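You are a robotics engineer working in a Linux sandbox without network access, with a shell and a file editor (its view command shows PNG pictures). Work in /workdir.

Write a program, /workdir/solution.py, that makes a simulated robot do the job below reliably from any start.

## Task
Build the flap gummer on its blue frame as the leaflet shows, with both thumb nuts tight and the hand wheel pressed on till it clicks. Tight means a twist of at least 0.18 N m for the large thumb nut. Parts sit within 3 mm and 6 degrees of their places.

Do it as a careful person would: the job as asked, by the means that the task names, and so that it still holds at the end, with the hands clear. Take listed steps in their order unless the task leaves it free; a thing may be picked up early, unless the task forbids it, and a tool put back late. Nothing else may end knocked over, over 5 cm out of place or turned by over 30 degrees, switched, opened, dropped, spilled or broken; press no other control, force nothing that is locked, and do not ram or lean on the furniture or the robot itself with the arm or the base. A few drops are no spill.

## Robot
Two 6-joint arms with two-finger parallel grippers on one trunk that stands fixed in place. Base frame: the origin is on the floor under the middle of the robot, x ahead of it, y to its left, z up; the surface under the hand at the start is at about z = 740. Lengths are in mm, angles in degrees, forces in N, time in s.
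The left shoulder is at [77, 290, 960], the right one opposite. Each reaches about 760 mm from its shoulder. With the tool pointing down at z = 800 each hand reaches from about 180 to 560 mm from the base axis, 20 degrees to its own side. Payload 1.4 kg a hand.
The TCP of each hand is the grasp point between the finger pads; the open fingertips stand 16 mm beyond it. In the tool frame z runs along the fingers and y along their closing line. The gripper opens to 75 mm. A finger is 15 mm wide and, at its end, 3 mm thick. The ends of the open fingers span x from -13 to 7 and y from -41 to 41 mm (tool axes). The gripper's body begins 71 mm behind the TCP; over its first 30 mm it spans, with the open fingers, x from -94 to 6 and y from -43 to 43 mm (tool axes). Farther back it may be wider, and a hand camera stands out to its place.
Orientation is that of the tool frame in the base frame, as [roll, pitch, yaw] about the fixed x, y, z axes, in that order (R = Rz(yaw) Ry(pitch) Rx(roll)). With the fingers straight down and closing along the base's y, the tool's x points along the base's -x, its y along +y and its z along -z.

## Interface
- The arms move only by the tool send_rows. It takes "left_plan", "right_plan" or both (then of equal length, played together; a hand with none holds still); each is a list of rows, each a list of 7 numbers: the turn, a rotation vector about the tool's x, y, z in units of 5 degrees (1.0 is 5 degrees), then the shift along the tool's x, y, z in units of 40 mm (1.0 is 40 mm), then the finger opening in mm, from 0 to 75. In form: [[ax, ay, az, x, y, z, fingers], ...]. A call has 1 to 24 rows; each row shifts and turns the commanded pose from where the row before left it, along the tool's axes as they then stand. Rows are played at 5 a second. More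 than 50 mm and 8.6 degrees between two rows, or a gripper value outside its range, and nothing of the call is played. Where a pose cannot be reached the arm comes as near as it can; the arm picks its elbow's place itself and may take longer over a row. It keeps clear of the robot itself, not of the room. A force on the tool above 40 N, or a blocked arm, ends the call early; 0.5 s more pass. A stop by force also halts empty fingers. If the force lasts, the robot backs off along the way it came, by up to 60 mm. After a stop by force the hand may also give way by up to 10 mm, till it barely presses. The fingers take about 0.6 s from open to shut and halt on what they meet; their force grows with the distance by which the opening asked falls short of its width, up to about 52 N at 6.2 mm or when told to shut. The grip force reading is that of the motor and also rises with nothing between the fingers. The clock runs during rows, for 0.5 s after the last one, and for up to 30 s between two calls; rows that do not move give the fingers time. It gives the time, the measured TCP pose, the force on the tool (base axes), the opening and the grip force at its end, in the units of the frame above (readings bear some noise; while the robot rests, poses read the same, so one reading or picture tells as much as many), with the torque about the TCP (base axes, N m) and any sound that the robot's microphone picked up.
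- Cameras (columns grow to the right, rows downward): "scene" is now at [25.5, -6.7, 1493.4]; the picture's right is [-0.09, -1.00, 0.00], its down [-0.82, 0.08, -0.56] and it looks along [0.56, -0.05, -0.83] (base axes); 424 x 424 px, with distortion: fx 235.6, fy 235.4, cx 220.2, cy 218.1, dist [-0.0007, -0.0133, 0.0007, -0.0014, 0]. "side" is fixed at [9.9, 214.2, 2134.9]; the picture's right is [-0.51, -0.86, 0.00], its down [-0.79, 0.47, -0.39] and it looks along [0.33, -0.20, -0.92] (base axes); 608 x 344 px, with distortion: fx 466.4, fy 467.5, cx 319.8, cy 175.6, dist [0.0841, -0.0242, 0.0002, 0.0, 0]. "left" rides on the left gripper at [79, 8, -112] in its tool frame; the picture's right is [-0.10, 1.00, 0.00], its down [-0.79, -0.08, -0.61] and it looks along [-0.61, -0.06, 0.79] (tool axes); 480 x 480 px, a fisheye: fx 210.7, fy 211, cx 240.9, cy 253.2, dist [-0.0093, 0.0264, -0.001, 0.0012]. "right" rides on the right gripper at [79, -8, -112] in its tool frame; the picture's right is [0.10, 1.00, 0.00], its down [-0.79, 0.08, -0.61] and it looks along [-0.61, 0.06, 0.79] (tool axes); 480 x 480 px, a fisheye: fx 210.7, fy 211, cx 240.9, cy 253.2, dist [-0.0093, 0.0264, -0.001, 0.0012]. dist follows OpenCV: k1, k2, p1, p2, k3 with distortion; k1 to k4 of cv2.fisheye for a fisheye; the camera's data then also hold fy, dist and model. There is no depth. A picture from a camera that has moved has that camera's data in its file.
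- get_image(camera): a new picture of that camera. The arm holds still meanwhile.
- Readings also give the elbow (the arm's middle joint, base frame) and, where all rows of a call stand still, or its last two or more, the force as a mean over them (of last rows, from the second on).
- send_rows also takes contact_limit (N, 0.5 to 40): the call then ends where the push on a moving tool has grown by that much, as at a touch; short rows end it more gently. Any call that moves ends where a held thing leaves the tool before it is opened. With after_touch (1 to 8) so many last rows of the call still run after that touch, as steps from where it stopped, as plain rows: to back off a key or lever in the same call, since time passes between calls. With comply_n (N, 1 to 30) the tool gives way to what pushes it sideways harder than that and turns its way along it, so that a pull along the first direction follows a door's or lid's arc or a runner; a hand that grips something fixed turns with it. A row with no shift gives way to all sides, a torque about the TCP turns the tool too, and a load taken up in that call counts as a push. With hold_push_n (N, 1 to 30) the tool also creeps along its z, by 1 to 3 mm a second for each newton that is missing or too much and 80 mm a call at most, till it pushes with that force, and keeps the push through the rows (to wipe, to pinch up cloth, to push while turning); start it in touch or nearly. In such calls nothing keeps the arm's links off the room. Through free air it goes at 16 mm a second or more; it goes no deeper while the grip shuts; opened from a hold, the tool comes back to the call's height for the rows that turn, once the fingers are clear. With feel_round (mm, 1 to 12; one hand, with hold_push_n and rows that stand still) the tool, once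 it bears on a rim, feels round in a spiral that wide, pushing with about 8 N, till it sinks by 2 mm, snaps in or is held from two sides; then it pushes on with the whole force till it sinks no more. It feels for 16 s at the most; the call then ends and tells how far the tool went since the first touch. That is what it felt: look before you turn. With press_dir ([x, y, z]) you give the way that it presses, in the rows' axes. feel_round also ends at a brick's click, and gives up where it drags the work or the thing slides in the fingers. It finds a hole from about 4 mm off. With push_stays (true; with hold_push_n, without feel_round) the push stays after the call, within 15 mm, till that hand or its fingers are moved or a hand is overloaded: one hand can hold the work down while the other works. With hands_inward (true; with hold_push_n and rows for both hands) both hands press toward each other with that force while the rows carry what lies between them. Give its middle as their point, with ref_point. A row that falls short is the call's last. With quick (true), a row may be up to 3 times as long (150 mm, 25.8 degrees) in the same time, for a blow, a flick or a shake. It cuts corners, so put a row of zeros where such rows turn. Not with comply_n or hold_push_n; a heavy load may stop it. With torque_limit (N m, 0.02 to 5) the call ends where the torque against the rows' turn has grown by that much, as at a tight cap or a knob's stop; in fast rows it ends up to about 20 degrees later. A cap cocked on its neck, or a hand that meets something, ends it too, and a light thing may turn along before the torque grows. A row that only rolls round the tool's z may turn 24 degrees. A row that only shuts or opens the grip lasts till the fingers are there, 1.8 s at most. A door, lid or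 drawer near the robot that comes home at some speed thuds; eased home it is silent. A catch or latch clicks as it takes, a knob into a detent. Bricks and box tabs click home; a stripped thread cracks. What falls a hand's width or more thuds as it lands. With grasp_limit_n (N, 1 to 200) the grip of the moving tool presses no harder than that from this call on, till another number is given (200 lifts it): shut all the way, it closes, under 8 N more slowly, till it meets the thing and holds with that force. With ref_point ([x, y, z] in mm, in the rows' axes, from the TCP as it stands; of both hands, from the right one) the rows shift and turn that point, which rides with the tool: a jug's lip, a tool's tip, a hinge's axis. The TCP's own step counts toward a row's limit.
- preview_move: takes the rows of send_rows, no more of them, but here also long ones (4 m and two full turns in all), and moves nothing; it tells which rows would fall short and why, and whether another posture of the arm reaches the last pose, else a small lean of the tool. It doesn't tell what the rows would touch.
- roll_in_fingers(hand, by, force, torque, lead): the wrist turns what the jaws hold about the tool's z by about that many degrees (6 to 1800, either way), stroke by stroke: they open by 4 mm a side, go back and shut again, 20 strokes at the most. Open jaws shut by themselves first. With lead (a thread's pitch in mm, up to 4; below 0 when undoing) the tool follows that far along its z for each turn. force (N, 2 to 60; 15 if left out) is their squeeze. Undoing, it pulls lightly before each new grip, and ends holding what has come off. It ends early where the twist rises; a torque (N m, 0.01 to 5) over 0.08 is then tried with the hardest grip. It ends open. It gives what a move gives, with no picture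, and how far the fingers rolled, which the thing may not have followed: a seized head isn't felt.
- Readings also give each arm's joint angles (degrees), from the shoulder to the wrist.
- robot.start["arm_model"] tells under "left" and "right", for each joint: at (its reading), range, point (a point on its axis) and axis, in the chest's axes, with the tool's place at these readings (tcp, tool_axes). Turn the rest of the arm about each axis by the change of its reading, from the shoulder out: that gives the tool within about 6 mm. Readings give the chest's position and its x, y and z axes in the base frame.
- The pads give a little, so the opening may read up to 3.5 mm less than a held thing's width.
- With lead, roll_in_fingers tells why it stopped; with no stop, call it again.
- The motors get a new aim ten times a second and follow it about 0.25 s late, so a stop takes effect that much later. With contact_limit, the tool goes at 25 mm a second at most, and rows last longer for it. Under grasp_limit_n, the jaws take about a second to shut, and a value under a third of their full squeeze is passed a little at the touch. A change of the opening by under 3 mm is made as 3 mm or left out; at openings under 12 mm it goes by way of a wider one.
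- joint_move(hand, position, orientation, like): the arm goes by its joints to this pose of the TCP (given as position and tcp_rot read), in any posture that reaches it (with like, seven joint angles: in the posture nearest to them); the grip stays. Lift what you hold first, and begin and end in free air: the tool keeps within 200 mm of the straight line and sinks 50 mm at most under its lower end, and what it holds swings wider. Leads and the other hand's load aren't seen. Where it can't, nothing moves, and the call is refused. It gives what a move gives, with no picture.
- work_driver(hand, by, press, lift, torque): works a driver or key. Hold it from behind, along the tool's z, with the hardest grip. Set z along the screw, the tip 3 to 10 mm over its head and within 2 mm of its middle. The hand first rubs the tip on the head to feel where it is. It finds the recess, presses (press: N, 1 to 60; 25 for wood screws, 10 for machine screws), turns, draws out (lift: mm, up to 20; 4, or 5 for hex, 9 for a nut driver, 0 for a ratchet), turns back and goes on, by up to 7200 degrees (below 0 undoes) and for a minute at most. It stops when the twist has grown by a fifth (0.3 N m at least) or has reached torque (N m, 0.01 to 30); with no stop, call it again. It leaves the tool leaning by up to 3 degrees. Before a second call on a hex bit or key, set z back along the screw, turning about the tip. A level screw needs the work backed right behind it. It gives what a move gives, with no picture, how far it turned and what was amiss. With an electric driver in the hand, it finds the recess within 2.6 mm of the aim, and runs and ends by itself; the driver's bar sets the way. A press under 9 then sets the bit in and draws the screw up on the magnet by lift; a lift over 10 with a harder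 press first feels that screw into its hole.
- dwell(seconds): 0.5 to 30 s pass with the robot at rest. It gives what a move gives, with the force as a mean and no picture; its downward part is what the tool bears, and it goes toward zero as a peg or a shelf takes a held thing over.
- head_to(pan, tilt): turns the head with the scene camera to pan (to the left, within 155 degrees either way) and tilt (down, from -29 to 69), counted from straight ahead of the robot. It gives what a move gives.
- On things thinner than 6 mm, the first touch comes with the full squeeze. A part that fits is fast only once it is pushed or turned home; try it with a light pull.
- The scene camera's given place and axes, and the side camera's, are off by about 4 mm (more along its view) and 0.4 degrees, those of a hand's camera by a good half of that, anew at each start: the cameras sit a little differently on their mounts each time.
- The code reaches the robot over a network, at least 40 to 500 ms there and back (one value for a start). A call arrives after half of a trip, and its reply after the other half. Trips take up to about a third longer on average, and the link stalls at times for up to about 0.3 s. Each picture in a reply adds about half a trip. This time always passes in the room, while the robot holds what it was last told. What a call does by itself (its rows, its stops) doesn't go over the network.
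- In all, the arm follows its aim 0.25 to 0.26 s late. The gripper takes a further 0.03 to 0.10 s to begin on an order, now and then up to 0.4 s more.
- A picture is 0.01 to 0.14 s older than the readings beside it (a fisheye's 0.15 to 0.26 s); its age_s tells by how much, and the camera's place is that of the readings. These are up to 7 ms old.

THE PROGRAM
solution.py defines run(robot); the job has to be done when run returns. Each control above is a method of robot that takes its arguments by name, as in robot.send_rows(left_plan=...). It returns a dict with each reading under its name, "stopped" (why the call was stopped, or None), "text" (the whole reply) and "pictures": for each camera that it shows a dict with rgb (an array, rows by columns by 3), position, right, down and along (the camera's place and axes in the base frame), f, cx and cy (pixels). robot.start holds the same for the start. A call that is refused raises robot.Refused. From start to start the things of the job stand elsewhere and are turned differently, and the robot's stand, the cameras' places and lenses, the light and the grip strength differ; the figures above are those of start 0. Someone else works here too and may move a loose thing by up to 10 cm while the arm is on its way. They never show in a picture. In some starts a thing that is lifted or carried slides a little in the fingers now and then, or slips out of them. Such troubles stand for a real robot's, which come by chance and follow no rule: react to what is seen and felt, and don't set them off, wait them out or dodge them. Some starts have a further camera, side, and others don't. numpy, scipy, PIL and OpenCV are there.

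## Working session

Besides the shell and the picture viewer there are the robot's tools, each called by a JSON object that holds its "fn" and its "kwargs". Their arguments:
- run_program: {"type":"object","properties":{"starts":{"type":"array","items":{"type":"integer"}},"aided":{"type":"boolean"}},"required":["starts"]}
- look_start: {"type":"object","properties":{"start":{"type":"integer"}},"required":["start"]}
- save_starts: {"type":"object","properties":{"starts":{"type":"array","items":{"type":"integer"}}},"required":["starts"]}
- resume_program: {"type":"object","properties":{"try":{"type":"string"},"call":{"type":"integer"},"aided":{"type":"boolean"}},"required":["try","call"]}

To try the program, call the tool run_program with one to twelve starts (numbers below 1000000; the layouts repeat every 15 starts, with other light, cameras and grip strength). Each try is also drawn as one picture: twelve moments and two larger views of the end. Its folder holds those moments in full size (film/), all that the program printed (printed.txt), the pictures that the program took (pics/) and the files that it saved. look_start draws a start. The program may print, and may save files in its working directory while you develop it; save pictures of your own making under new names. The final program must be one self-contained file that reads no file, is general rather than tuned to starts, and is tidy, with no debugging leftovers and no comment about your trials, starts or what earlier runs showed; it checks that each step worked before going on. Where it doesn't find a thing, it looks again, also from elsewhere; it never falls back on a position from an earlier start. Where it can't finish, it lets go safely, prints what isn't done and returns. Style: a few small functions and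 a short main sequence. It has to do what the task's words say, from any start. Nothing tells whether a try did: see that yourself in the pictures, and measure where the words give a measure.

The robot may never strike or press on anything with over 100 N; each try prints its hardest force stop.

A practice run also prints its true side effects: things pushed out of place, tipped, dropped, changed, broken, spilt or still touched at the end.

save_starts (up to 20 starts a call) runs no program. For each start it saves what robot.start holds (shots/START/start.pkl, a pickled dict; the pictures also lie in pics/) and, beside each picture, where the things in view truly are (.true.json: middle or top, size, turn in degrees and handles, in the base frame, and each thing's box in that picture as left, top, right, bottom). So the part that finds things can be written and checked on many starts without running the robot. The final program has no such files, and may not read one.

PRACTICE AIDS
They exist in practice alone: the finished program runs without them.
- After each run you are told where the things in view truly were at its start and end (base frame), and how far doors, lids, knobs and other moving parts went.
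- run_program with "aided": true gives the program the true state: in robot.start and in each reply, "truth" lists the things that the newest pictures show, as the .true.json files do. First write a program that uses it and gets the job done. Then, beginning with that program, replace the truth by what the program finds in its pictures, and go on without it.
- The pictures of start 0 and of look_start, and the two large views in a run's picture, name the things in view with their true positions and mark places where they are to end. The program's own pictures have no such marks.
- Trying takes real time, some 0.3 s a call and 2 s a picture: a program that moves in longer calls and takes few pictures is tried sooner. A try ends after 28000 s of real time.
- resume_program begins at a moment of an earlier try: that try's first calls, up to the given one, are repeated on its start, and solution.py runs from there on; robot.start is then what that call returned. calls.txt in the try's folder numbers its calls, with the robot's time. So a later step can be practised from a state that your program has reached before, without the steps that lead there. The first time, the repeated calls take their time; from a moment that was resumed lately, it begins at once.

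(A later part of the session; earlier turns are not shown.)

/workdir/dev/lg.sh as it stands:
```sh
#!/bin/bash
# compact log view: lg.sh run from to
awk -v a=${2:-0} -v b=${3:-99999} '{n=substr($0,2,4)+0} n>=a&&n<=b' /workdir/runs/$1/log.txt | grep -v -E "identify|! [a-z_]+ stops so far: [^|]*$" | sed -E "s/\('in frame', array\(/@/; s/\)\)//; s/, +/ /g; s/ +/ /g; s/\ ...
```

```bash
cd /workdir; N=30 W=150 dev/lg.sh 021_start42 78 104; N=400 W=170 dev/lg.sh 021_start53 340 415 | grep -v "fit frame\|settle" | head -50;  N=400 W=150 dev/lg.sh 021_start31 84 380 | grep "plan\|PRINT\|choose\|PULL\|fit buffer\|search"
```

```text
78 survey 21 missing [] offsets [-0.1 -0.6 -0.1 -0.6 0.2 2.6] [-0.3 -0.6 0.1 -0.5 -0.6 -0.4] cpu33
78 CHECKPOINT nearer
78 FAR fence [793 -205 70] 738.6579035327692 inf
82 fit fence 0.78 moved [-0.6 2.9 -0.6 2.9 -6.3 1.2] z 1.2 
83 grip 0/200 -> 0.0 39.0 z 113.5 F [6.6 0.1 0.0]
87 lower off [0.2 0 0 1 -0.1 -1] 
88 dip 14.0 went 2.8 F [-0.9 -0.4 1.3]
89 push lead [0.3 2.3 1.6 6.3 0.1 1.1] short [0.2 -1.2 -0.2 -1 -0.3 -0.1] off [2.4 -0.6 0.1 -7.1 -17.9 5.5] gap 0.0 F [2.7 -0.9 1.2] [0.04 -0.07 0.04]
90 grip 0/200 -> 0.0 38.3 z 16.5 F [-1.3 -1.2 0.5]
91 grip 20/200 -> 19.8 0.0 z 24.3 F [-1.2 -0.2 0.3]
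93 grip 75/200 -> 74.9 0.1 z 68.1 F [-2.9 -0.7 0.5]
94 fit fence 0.25 moved [-0.3 1.3 -4.1 2 -1.8 0.9] z 0.9 
94 draw_nearer TROUBLE the fence is not where it was
94 PRINT Trying again since the fence is not where it was.
95 grip 75/200 -> 74.9 0.1 z 68.3 F [-3.3 0.3 0.1]
96 grip 75/200 -> 74.9 0.2 z 68.1 F [-2.7 -1.0 0.6]
104 search 21 missing [] offsets [-0.1 -0.6 -0.1 -0.6 0.2 2.6] [-0.3 -0.6 0.1 -0.5 -0.6 -0.4] 
104 recover 
104 FAR after [(array([522 -198 14]) np.float64(8.734947550638662 (array([739 -223 -23]) inf)]
104 CHECKPOINT frame
104 choose_tow [597 -10 109] > [445 -22 101] n 2 cost 13 way ['buffer' 'wheel' 'block' 'block'] 
104 plan buffer 17.1 l w18 t0 c0 [357 -81]>[364 544] q[33 45 6 -50 0 -66] || l w18 t10 c0 [364 544]>[393 60] q[-26 32 2 -33 -10 94] 
340 press_on 
340 CHECKPOINT 4
340 plan wiper 15.5 l w8.2 t10 c0 [248 310]>[450 10] q[-38 57 -35 -29 -8 -42] 
347 fit wiper 0.88 moved [-0.1 -0.1 0 1.4 1.3 -0.7] z -0.7 
347 fit wiper 0.63 moved [-2.2 8 179.8 2.2 -24 -4] z -4.0 
348 ! send_rows left hand out of reach approached as far as the arm can: row 6 (row 6: the arm would meet the robot's body; short by 5.0 mm and 1.0 degrees)
349 pick TROUBLE the left arm was stopped: out of reach
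349 PRINT Trying again since the left arm was stopped: out of reach.
350 grip 25/200 -> 24.8 0.1 z 45.8 F [-0.7 -0.6 -0.1]
351 grip 45/200 -> 44.9 0.2 z 45.7 F [-0.4 0.6 1.8]
359 search 21 missing [] offsets [0.2 -0.2 0 1.5 0.7 -1.9] [-0.3 -0.1 -0.3 0.7 1.8 -0.2] 
359 recover 
359 plan wiper 20.0 l w8.2 t10 c0 [247 310]>[450 10] q[-38 57 -35 -29 -8 -42] 
362 fit wiper 0.88 moved [-0.4 -0.1 0 1 2.1 -0.9] z -0.9 
362 fit wiper 0.62 moved [2.4 -8.1 -179.8 2 -23.2 -4.1] z -4.1 
364 fit wiper 0.88 moved [-0.8 -1 0.1 -0.4 1 -2.3] z -3.2 
366 grip 0/200 -> 7.4 60.0 z 27.1 F [0.6 0.5 -0.3]
367 pick True 
370 fit wiper 0.71 moved [-0.9 -1.9 -0.1 0.5 -0.1 1.2] @[-0.2 -2.3 -0.2 2.8 51.5 141.7] TRUE [1.2 45.1] foot 144 tilt 0
372 lower off [0.4 0.4 -0.3 1.3 0 7.5] 
373 fit wiper 0.68 moved [-0.3 0 0 0.6 -0.3 -1.5] @[-0.8 0.4 0.2 0.1 52.9 100.9] TRUE [-2.6 46.7] foot 100 tilt 1
376 dip 8.1 went 4.4 F [-2.4 2.0 -1.9]
376 enter 
378 lower off [0.5 0.4 -0.1 0.9 -0.3 2.4] 
379 fit wiper 0.61 moved [-1.1 0.5 -0.1 -0.8 0 5.4] @[-1.6 0.9 0 -1.5 52.8 68.8] TRUE [-2.8 45.7] foot 64 tilt 2
382 fit wiper 0.67 moved [-0.4 -1.2 0.1 0.5 -0.1 0.3] @[-1.7 -1.5 0 2.5 54.9 69.1] TRUE [1.3 46.1] foot 65 tilt 1
384 dip 22.7 went 13.2 F [0.4 -0.2 -0.3]
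385 lower off [-0.3 -0.4 0.1 -1 0.4 -1.6] 
386 fit wiper 0.66 moved [-0.2 0 -0.1 0 -0.1 -0.2] @[0.1 -0.4 -0.1 0.9 53.7 67.6] TRUE [0.2 45.3] foot 62 tilt 4
393 dip 22.3 went 14.1 F [-2.6 3.3 0.2]
394 lower off [-0.1 0.1 -0.1 -0.8 -0.2 0.9] 
395 fit wiper 0.63 moved [0 0.4 -0.1 -0.2 -0.1 -0.2] @[0.1 0.5 0 0.6 53.1 65] TRUE [-0.8 45.4] foot 58 tilt 4
399 dip 18.0 went 9.9 F [-0.6 0.6 -0.3]
400 lower off [-0.2 -0.2 0 -2.2 1.7 -0.4] 
401 fit wiper 0.80 moved [1.8 0.2 0 0.7 0.5 -5.5] @[2 0 0.1 2.9 55.7 61.3] TRUE [1.5 47.1] foot 61 tilt 3
403 fit wiper 0.52 moved [-0.7 2.3 -0.3 -1.6 -0.1 4.7] @[-0.6 1.8 -0.3 -2.3 53.7 64.3] TRUE [-2.6 46.7] foot 62 tilt 2
408 dip 16.8 went 12.0 F [-1.6 1.8 -0.8]
408 enter 
409 lower off [-0.2 0 0.2 -0.8 -0.4 -8.9] 
410 lower off [-0.2 0 0.1 -0.2 0.1 -6.8] 
410 sink True 
411 grip 0/12 -> 7.8 15.4 z 81.0 F [2.5 -3.8 1.5]
412 grip 21/200 -> 20.7 0.1 z 81.0 F [2.7 -2.6 0.9]
414 fit wiper 0.73 moved [-2.4 0.5 0 -1.2 -1.1 -0.3] @[-2.4 0.5 0 -1.2 52.2 48.2] TRUE [-1.8 45.5] foot 49 tilt 2
414 fit wiper 0.70 moved [-0.8 1.5 0 -1.8 -0.4 -3.8] @[-0.8 1.5 0 -1.8 52.9 50.7] TRUE [-1.8 45.5] foot 49 tilt 2
414 fit wiper 0.58 moved [-2.6 -2.4 0 -0.7 -1 -1.8] @[-2.6 -2.4 0 -0.7 52.3 58.7] TRUE [-1.8 45.5] foot 49 tilt 2
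414 fit wiper 0.54 moved [-1.8 -3 0 -0.6 -0.6 -4.4] @[-1.8 -3 0 -0.6 52.7 64.1] TRUE [-1.8 45.5] foot 49 tilt 2
414 fit wiper 0.48 moved [0.2 -3.8 0 -0.2 0.2 -6.1] @[0.2 -3.8 0 -0.2 53.5 72.4] TRUE [-1.8 45.5] foot 49 tilt 2
414 see_mounted [-2.4 0.5 0 -1.3 1 -0.3] 
414 mount 
84 choose_tow [583 -45 86] > [432 37 88] n 2 cost 14 way ['buffer' 'fence' 'wiper' 'block' 'trough'] cpu5
84 plan fence 17.0 l w14 t0 c0 [350 -47]>[444 324] q[-2 44 7 -52 0 -57] || l w51.6 t0 c0 [444 324]>[471 101] q[-31 52 -26 -28 0 -60] 
105 plan wiper 19.6 r w8.2 t30 c0 [351 172]>[416 -616] q[-36 55 -16 -42 -29 -84] || r w8.2 t10 c0 [416 -616]>[378 38] q[47 50 -20 -38 7 40] 
129 plan trough 16.8 l w50 t0 c0 [406 177]>[432 408] q[17 48 -1 -47 0 14] || l w50 t10 c0 [432 408]>[416 37] q[-38 47 -8 -47 -8 -52] 
151 plan block 17.9 l w20.6 t30 c0 [455 -93]>[348 564] q[50 37 17 -61 -29 -77] || l w20.6 t10 c0 [348 564]>[419 127] q[-25 32 2 -45 4 24] 
173 plan buffer 16.9 l w18 t10 c0 [467 60]>[448 252] q[-18 46 6 -50 10 -71] || l w18 t0 c0 [448 252]>[399 128] q[-34 27 6 -34 0 -87] 
177 fit buffer 0.81 moved [-0.1 0.1 0 0.2 2.9 -0.2] z -0.2 
179 fit buffer 0.74 moved [0.2 -0.1 0 0.4 -0.7 1.2] z 1.0 
183 PRINT Trying again since the fingers did not get the buffer.
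193 search 21 missing [] offsets [0.4 -0.1 -0.1 1.4 0 -1.4] [0.3 -0.5 0 0.7 -0.9 0.2] 
193 PULL right pin [90 35.4 123] by [-77.6 19.4] z [43.7 0 -36.6] y [0 57 0] q [41.6 51.9 -23.5 -70.2 -29.9 -30.2]
215 PULLED [583 -45 86] want [531 -14 103] got [553 -20 105] pin off [18.2 -8.4]
215 choose_tow [553 -20 105] > [434 31 95] n 2 cost 11 way ['buffer'] cpu6
215 plan buffer 33.9 l w18 t50 c12 [468 63]>[468 248] q[-24 43 18 -70 50 81] || l w18 t0 c0 [468 248]>[391 118] q[-23 27 6 -34 0 88] 
222 fit buffer 0.28 moved [0.3 0 0 -17.9 -3.1 0.2] z 0.2 
222 PRINT Trying again since the buffer is not where it was.
231 search 21 missing [] offsets [0.4 -0.1 -0.1 1.4 0 -1.4] [0.3 -0.5 0 0.7 -0.9 0.2] 
231 PULL right pin [-66 -51.1 77] by [-98.4 68.7] z [35.4 -9.5 -43.7] y [14.8 55.1 0] q [27.2 63.3 -40.1 -55.2 -24.9 -35.3]
249 PULLED [553 -20 105] want [456 51 104] got [552 -21 106] pin off [98.5 -69.4]
249 choose_tow [552 -21 106] > [419 134 90] n 2 cost 12 way ['fence' 'buffer'] cpu6
249 plan buffer 18.5 r w18 t0 c0 [443 56]>[348 -36] q[37 45 7 -52 1 -67] || l w18 t0 c0 [348 -36]>[384 224] q[-21 18 19 -38 0 -84] 
253 fit buffer 0.55 moved [0.3 0 0 -0.3 -0.8 0.2] z 0.2 
255 fit buffer 0.65 moved [-0.3 0.1 0 0.3 0.7 0.1] z 0.2 
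264 fit buffer 0.52 moved [0.1 6.6 0 0.7 -0.2 0] @[4.6 -4.2 -1.5 42.1 201 20.4] TRUE [36 195.5] foot 19 tilt 1
270 plan fence 16.6 l w14 t0 c0 [446 324]>[352 452] q[24 38 19 -58 0 -23] || l w51.6 t0 c0 [352 452]>[457 200] q[-20 40 -3 -38 0 -69] 
293 PULL left pin [90 35.4 123] by [-99.7 66.8] z [-9.5 -35.4 -43.7] y [-55.1 14.8 0] q [-12.9 56.4 -28.2 -27.4 -39.9 88.2]
313 PULLED [552 -21 106] want [462 55 114] got [481 86 136] pin off [0.3 2.6]
313 choose_tow [481 86 136] > [418 162 88] n 2 cost 12 way [] 
313 PULL left pin [-90 35.4 123] by [-119.7 8.2] z [31.7 18.3 -43.7] y [28.5 -49.4 0] q [-48.5 58.2 -31.3 -37.9 39 -104]
336 PULLED [481 86 136] want [411 103 106] got [423 86 100] pin off [4 -15.5]
336 choose_tow [423 86 100] > [424 160 91] n 1 cost 6 way ['buffer'] 
336 plan buffer 17.1 l w18 t0 c0 [350 -36]>[352 504] q[31 42 11 -55 0 -30] || l w18 t0 c0 [352 504]>[387 250] q[-16 17 20 -38 0 -86] 
339 fit buffer 0.55 moved [0 -0.3 0 3.7 -0.7 -0.2] z -0.2 
341 fit buffer 0.16 moved [0 0 0 0.3 -0.5 1.9] z 1.6 
341 PRINT Trying again since the buffer is not where it was.
354 search 21 missing [] offsets [0.4 -0.1 -0.1 1.4 0 -1.4] [0.3 -0.5 0 0.7 -0.9 0.2] 
354 PULL left pin [-90 35.4 123] by [-13.9 78.8] z [-18.3 -31.7 -43.7] y [-49.4 28.5 0] q [-24.2 50.7 -17.4 -29.3 -39.7 83.3]
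376 PULLED [423 86 100] want [424 160 91] got [410 143 86] pin off [-20.4 -13]
376 choose_tow [410 143 86] > [410 143 86] n 0 cost 3 way [] 
```

```bash
cd /workdir; cat src/i_frame.py
```

```text
# ---------------------------------------------------------------- bringing the frame within reach

OUTLINE = np.array([(x, y, 0) for x in range(-105, 106, 15) for y in range(-70, 71, 14) if abs(x) == 105 or abs(y) == 70])
# The room that the hand wheel needs, and the friction of the frame on the bench: its force and its lever.
APRON = np.mgrid[105:171:13, -25:56:16, 0:1].reshape(3, -1).T
DRAG, LEVER = 19.0, 107.0
# The frame is towed in straight strokes by one of its pins, which is free to turn between the fingers.
PULLS = [(shift(s * x, y, z), heading) for s in BOTH for x, y, z in ((66, -51.1, 77), (90, 35.4, 123))
         for heading in range(0, 360, 20)]
Tow = collections.namedtuple("Tow", "cost effort path strokes")


def trailing(pin, heading):
    """The frame's poses, in the axes of the first, while a pin is drawn along a straight line."""
    path, step = [np.eye(4)], about("z", heading) @ [20, 0, 0]
    for _ in range(6):
        at = (path[-1] @ pin)[:3, 3]
        lever = (at - path[-1][:3, 3]) * [1, 1, 0]
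        swing = about("z", np.degrees(np.cross(lever, step)[2] / (LEVER ** 2 + lever @ lever)))
        path.append(pose(swing, at + step) @ shift(*-at) @ path[-1])
    return path


def swept(path, margin):
    """The frame's corners along a path, and with a margin at its end."""
    return [*carry(np.array(path), OUTLINE), carry(path[-1], OUTLINE + margin * np.sign(OUTLINE)), carry(path[-1], APRON)]


def in_the_way(work, path):
    chart = work.bench.covered(swept(path, 14), 12)
    return [part for part in work.loose if part.kind not in ("brass roller", "red roller", "table")
            and work.bench.at(chart, part.corners).any()]


def from_shoulders(work, places):
    return (places[..., None, :] - [hand.shoulder for hand in work.hands]) * [1, 1, 0]


def awkwardness(work, sites, room):
    """A rough cost of building at these sites: seats far from the shoulders or near the trunk, the hand wheel's end
    turned away, the rollers' hand too far off, and too little room around."""
    kinds, seats = zip(*STEPS)
    places = carry(sites, np.array(seats)[:, :3, 3])
    rays = from_shoulders(work, places)
    reach, wheel = norm(rays), kinds.index("wheel")
    away = np.einsum("...ij,...j->...i", unit(rays[..., wheel, :, :]), sites[..., :3, 0])
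    side = norm(from_shoulders(work, next(part.place for part in work.loose if part.kind == "brass roller"))).argmin()
    return (np.maximum(reach.min(-1) - 455, 0) @ [.2 if kind == "nut" else .015 for kind in kinds]
            + np.maximum(290 - places[..., 0].min(-1), 0) / 4
            + (40 * np.maximum(away + .1, 0) + np.maximum(reach[..., wheel, :] - 500, 0) / 6).min(-1)
            + np.maximum(reach[..., kinds.index("brass roller"), side] - 540, 0) / 5
            + 20 * np.exp(-work.bench.at(room, carry(sites, OUTLINE)).min(-1) / 10))


def hindrance(work, site):
    """What the seats cost beyond the least with the frame here. The rollers cannot be set down on their way."""
    things, costs = [Thing("frame", site), *[thing for thing in work.things if thing.kind in ("rack", "rest")]], []
    for kind, seat in STEPS:
        goal = seat_station(work, kind, site @ seat, things)
        sources = [start_station(work, part) for part in work.loose if part.kind == kind and "roller" in kind]
        costs.append(route(*sources or [goal], goal)[0] - (22 if kind == "wheel" else 16))
    return np.clip(costs, 0, 200).sum() / 2


def distinct(tows):
    """The cheapest of the tows that end at about the same site, the cheapest first."""
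    cells = {}
    for tow in sorted(tows, key=lambda tow: tow.cost):
        cells.setdefault(tuple((tow.path[-1][:2, [0, 3]] // [.25, 50]).ravel()), tow)
    return list(cells.values())


def tows(work):
    """Ways to tow the frame, from none to several strokes."""
    bench, start = work.bench, levelled("frame", work.frame.pose)
    fixed = [thing.corners for thing in work.things if thing.kind in ("rack", "rest", "table")]
    room, lane, litter = bench.room(fixed), bench.room(fixed, False), bench.covered([part.corners for part in work.loose], 12)
    least = min(15, bench.at(lane, carry(start, OUTLINE)).min())
    pins, paths = np.array([[pin] for pin, _ in PULLS]), np.array([trailing(*pull) for pull in PULLS])
    found = beam = [Tow(awkwardness(work, start, room), 0, [start], [])]
    for _ in range(7):
        longer = []
        for tow in beam:
            ways = tow.path[-1] @ paths
            outlines, grips = carry(ways, OUTLINE), (ways @ pins)[..., :3, 3]
            able = (bench.at(lane, outlines).min(-1) >= least) & (norm(from_shoulders(work, grips)).min(-1) < 640) & (grips[..., 0] > 260)
            efforts = tow.effort + 4 + np.cumsum(np.where(able, .15 + .3 * bench.at(litter, outlines).any(-1), np.inf), 1)
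            costs = efforts + awkwardness(work, ways, room)
            longer += [Tow(costs[i, n], efforts[i, n], [*tow.path, *ways[i, 1:n + 1]], [*tow.strokes, (pins[i, 0], ways[i, :n + 1])])
                       for i, n in np.argwhere(costs < tow.cost + 15) if n in (2, 4, 6)]
        beam = distinct(longer)[:80]
        found = found + beam
    return found[0], distinct(found[1:])


def tow_hold(work, pin, path):
    """The best hand for a stroke, and its tool's pose at the start; or None."""
    places, choices = (path @ pin)[:, :3, 3], []
    for hand, yaw, tilt in itertools.product(work.hands, range(0, 360, 15), range(-40, 51, 10)):
        tools = pose(about("z", yaw) @ about("y", -tilt) @ DOWN, places) @ PAD
        if np.isfinite(cost := strain(hand, tools, 30).max()):
            choices.append((cost + yielding(hand, tools[-1], DRAG * unit(places[-1] - places[0])), hand, tools))
    for cost, hand, tools in sorted(choices, key=lambda choice: choice[0]):
        if np.isfinite(cost) and all(np.isfinite(crowding(hand, tool, 26, [Thing("frame", where), *work.besides(work.frame)], 2))
                                     for tool, where in zip(tools[::2], path[::2])):
            return hand, tools[0]


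def choose_tow(work):
    """The tow after which the frame is best put together."""
    stay, others = tows(work)
    best = stay.cost + hindrance(work, stay.path[0]), stay
    for tow in others[:40]:
        cost = tow.cost + 1.5 * len(in_the_way(work, tow.path))
        if cost < best[0] and (cost := cost + hindrance(work, tow.path[-1])) < best[0] and tow_hold(work, *tow.strokes[0]):
            best = cost, tow
    return best[1]


def take_pin(work, hand, hold):
    """Shuts the fingers on a pin; hold is the tool's pose in the frame's axes."""
    hand.opening = 26
    travel(work, hand, shift(z=60) @ work.frame.pose @ hold)
    see_frame(work, hand.look(), 15)
    hand.move(shift(z=30) @ work.frame.pose @ hold, .5)
    see_frame(work, hand.look())
    goal = work.frame.pose @ hold
    lower(hand, goal)
    hand.settle(goal, goal[:3, 3], np.array([3, 3, 3, 1.2, 1.2, 1.5]), tries=3)
    hand.grip(0)


def drag(work, hand, pin, path):
    """Tows the frame by the gripped pin, leading the soft joints by what the friction takes."""
    start, learned = hand.pose, np.zeros(6)
    for before, after in [*zip(path, path[1:]), path[-2:], path[-2:]]:
        if not hand.gripping:
            raise Trouble("the pin is not between the fingers")
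        step = np.r_[(after - before)[:3, 3], LEVER * np.radians(difference(before, after)[2])]
        goal = shift(*((after - path[0]) @ pin)[:3, 3]) @ start
        joints = hand.nearest(goal)
        hand.lead = learned + hand.give(joints, goal[:3, 3], DRAG * unit(step)[:3])
        hand.glide([joints], .3, False)
        learned = np.clip(learned + .4 * (joints - hand.joints), -8, 8)
        work.frame.put(shift(*(hand.pose - goal)[:2, 3]) @ after)


def pull(work, pin, path):
    """Tows the frame by one stroke and looks where it has got to."""
    hand, tool = tow_hold(work, pin, path) or (None, None)
    if hand:
        with contextlib.suppress(Trouble):
            take_pin(work, hand, inv(path[0]) @ tool)
            drag(work, hand, pin, levelled("frame", work.frame.pose) @ inv(path[0]) @ path)
        release(hand, 70 * UP)
        see_frame(work, hand.look(), 20)


def bring_frame(work):
    """Clears a way and tows the frame to where the hands can work on it."""
    for _ in range(12):
        tow = choose_tow(work)
        work.reserved = swept(tow.path, 25)
        if not tow.strokes:
            break
        for part in sorted(in_the_way(work, tow.path), key=lambda part: norm(part.place)):
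            with contextlib.suppress(Trouble):
                if part in work.things:
                    set_aside(work, part, tow.path[-1])
        try:
            pull(work, *tow.strokes[0])
        except Trouble:
            take_stock(work, "brass roller")
    work.reserved = swept([work.frame.pose], 25)
```

```bash
cd /workdir; N=40 W=200 dev/lg.sh 021_start31 231 249; N=50 W=200 dev/lg.sh 021_start59 135 210 | grep -v "settle\|lower\|grip 0/200 -> 0"; C=0 G=4 S=420 ./py dev/show.py 021_start31 222 339 341 237; cp /tmp/o.png /tmp/o1.png;  C=0 G=4 S=420 ./py dev/show.py 021_start42 82 94 100 104; python3 -c "
import cv2,numpy as np
cv2.imwrite('/tmp/o.png',np.vstack([cv2.imread('/tmp/o1.png'),cv2.imread('/tmp/o.png')]))"
```

```text
231 search 21 missing [] offsets [0.4 -0.1 -0.1 1.4 0 -1.4] [0.3 -0.5 0 0.7 -0.9 0.2] 
231 recover 
231 PULL right pin [-66 -51.1 77] by [-98.4 68.7] z [35.4 -9.5 -43.7] y [14.8 55.1 0] q [27.2 63.3 -40.1 -55.2 -24.9 -35.3]
238 fit frame 0.43 moved [0.6 -0.7 0.9 -1.8 2.1 1.6] z 5.0 
240 fit frame 0.43 moved [-0.2 -0.1 0 0.1 -1.3 0.4] z 5.4 
241 lower off [0.3 0.4 0 4.4 -0.4 4.1] 
242 settle 1 calls left [0.1 -0.4 0.1 0 -0.1 -0.2]
243 grip 0/200 -> 5.6 56.8 z 91.5 F [1.7 1.0 1.4]
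243 take_pin 
244 ! send_rows stopped in row 10 (right hand): the arm was blocked; the commanded pose is now the measured one
245 drag TROUBLE the right arm was stopped: stopped in row 10 (right hand): the arm was blocked; the commanded pose is now the measured one
246 grip 0/200 -> 5.6 56.9 z 91.9 F [5.3 3.8 -0.1]
247 grip 26/200 -> 25.7 0.0 z 92.2 F [5.5 3.9 0.3]
249 fit frame 0.45 moved [-0.1 -0.1 0.2 0.8 0.7 0.1] z 5.5 
249 PULLED [553 -20 105] want [456 51 104] got [552 -21 106] pin off [98.5 -69.4]
249 choose_tow [552 -21 106] > [419 134 90] n 2 cost 12 way ['fence' 'buffer'] cpu6
249 plan buffer 18.5 r w18 t0 c0 [443 56]>[348 -36] q[37 45 7 -52 1 -67] || l w18 t0 c0 [348 -36]>[384 224] q[-21 18 19 -38 0 -84] 
135 set_down 
135 PULL right pin [-66 -51.1 77] by [-86.7 83] z [-14.3 24.7 -49.4] y [49.4 28.5 0] q [15.8 49.9 -10.6 -34.9 29.1 -70.3]
142 fit frame 0.47 moved [-1 0.8 0 -1.8 -2.5 0.4] z 0.4 
144 fit frame 0.45 moved [0.6 1 1 -1.1 1.4 1.5] z 1.9 
147 grip 0/200 -> 5.6 56.0 z 89.0 F [0.9 0.2 0.1]
147 take_pin 
148 push lead [5.5 0.9 2.1 10.4 10.4 1.3] short [1 -0.1 0.4 0.7 -0.4 1.7] off [-1.6 0.1 2 -5.9 6.5 -5.3] gap 5.8 F [17.4 -13.4 0.5] [-0.09 0.31 -0.08]
149 push lead [5.9 0.8 2.2 10 10.6 2] short [1 0.4 0.3 0.2 1.1 1.6] off [-1.1 -1.3 1.9 -7.7 4.3 -6.4] gap 5.8 F [17.2 -14.7 1.6] [-0.13 0.33 -0.16]
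150 push lead [6.3 0.9 2.2 9.3 11.4 2.7] short [1.3 0.4 0.5 -0.2 1.7 1] off [-0.9 -1.8 1.7 -10.8 3.8 -7.6] gap 5.8 F [16.9 -17.2 3.5] [-0.22 0.28 -0.13]
151 ! send_rows stopped in row 8 (right hand): the force on the tool passed its limit at 40 N (the readings are from after the stop); the commanded pose is now the measured one
152 drag TROUBLE the right arm was stopped: stopped in row 8 (right hand): the force on the tool passed its limit at 40 N (the readings are from after the stop); the commanded pose is now the measured
153 grip 0/200 -> 5.8 56.5 z 88.5 F [-0.7 0.5 0.4]
154 grip 26/200 -> 25.7 0.1 z 88.7 F [-0.6 0.5 0.4]
156 fit frame 0.51 moved [-0.4 0.8 4.8 4.4 4.4 2.6] z 2.6 
156 PULLED [479 -143 -84] want [394 -59 -83] got [450 -112 -77] pin off [51.2 -60]
156 choose_tow [450 -112 -77] > [401 -51 -83] n 1 cost 6 way [] 
156 PULL right pin [-66 -51.1 77] by [-43.1 67.4] z [-14.3 24.7 -49.4] y [49.4 28.5 0] q [20.3 43.6 1 -42.7 29.7 -75.4]
159 fit frame 0.51 moved [-0.1 0 -0.2 0.1 0.3 -0.9] z 1.6 
161 fit frame 0.47 moved [0.3 0 0.5 0.7 1.2 0.8] z 2.4 
164 grip 0/200 -> 5.8 56.0 z 90.4 F [-0.9 0.5 -0.4]
164 take_pin 
165 push lead [5.5 0.5 1.4 6.5 12 0.8] short [1.4 0 0.1 -0.1 -0.5 0.3] off [-0.8 0.5 1.5 -7 2.2 -5.9] gap 5.8 F [13.4 -16.4 1.1] [-0.02 0.13 -0.01]
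166 push lead [6.1 0.5 1.2 5.3 12.2 0.9] short [1.9 1.1 0.1 -0.3 3.4 0.8] off [-1.3 -3.5 2 -17.3 3.8 -11.4] gap 5.8 F [13.4 -21.7 3.4] [-0.19 0.14 -0.04]
167 ! send_rows stopped in row 7 (right hand): the force on the tool passed its limit at 40 N (the readings are from after the stop); the commanded pose is now the measured one
168 drag TROUBLE the right arm was stopped: stopped in row 7 (right hand): the force on the tool passed its limit at 40 N (the readings are from after the stop); the commanded pose is now the measured
169 grip 0/200 -> 5.8 56.2 z 89.7 F [0.5 0.4 1.0]
170 grip 26/200 -> 25.7 0.1 z 89.8 F [-0.1 -0.7 0.1]
172 fit frame 0.48 moved [-0.6 0.5 1.2 9.6 3.2 1.4] z 1.4 
172 PULLED [450 -112 -77] want [401 -51 -83] got [445 -107 -79] pin off [41 -61.2]
172 choose_tow [445 -107 -79] > [384 -56 -78] n 1 cost 5 way ['fence'] 
172 plan fence 16.6 r w14 t0 c0 [290 -101]>[404 -408] q[-14 44 8 -56 0 18] || r w51.6 t0 c0 [404 -408]>[361 -128] q[37 28 16 -48 0 68] 
176 fit fence 0.83 moved [-0.1 -0.5 -0.1 -0.5 -2.1 2.5] z 2.5 
178 fit fence 0.79 moved [0.1 0.6 -0.1 -0.1 -0.4 -1] z 1.5 
181 dip 12.4 went 4.0 F [-2.0 -1.4 5.7]
181 along sight -1.3
182 grip 0/200 -> 13.1 56.2 z 18.9 F [-0.2 -1.4 0.9]
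183 pick True 
187 fit fence 0.75 moved [0.6 -0.1 0 -0.1 0.7 0] @[1.3 -0.7 -11 288.1 -99.1 31.8] TRUE [283.8 -103.7] foot 31 tilt 1
190 grip 0/200 -> 13.1 56.4 z 18.0 F [0.2 0.0 0.3]
191 grip 35/200 -> 35.0 0.0 z 18.7 F [0.6 -0.4 0.3]
192 set_down 
192 PULL right pin [-66 -51.1 77] by [-62.2 50.3] z [-14.3 24.7 -49.4] y [49.4 28.5 0] q [21.3 43.3 1.5 -43.5 29.8 -76.6]
195 fit frame 0.45 moved [-0.6 0.9 1.2 -2.9 1.3 -1.6] z -0.2 
197 fit frame 0.45 moved [0.1 -0.1 0.3 1.9 0.2 1.3] z 1.1 
```

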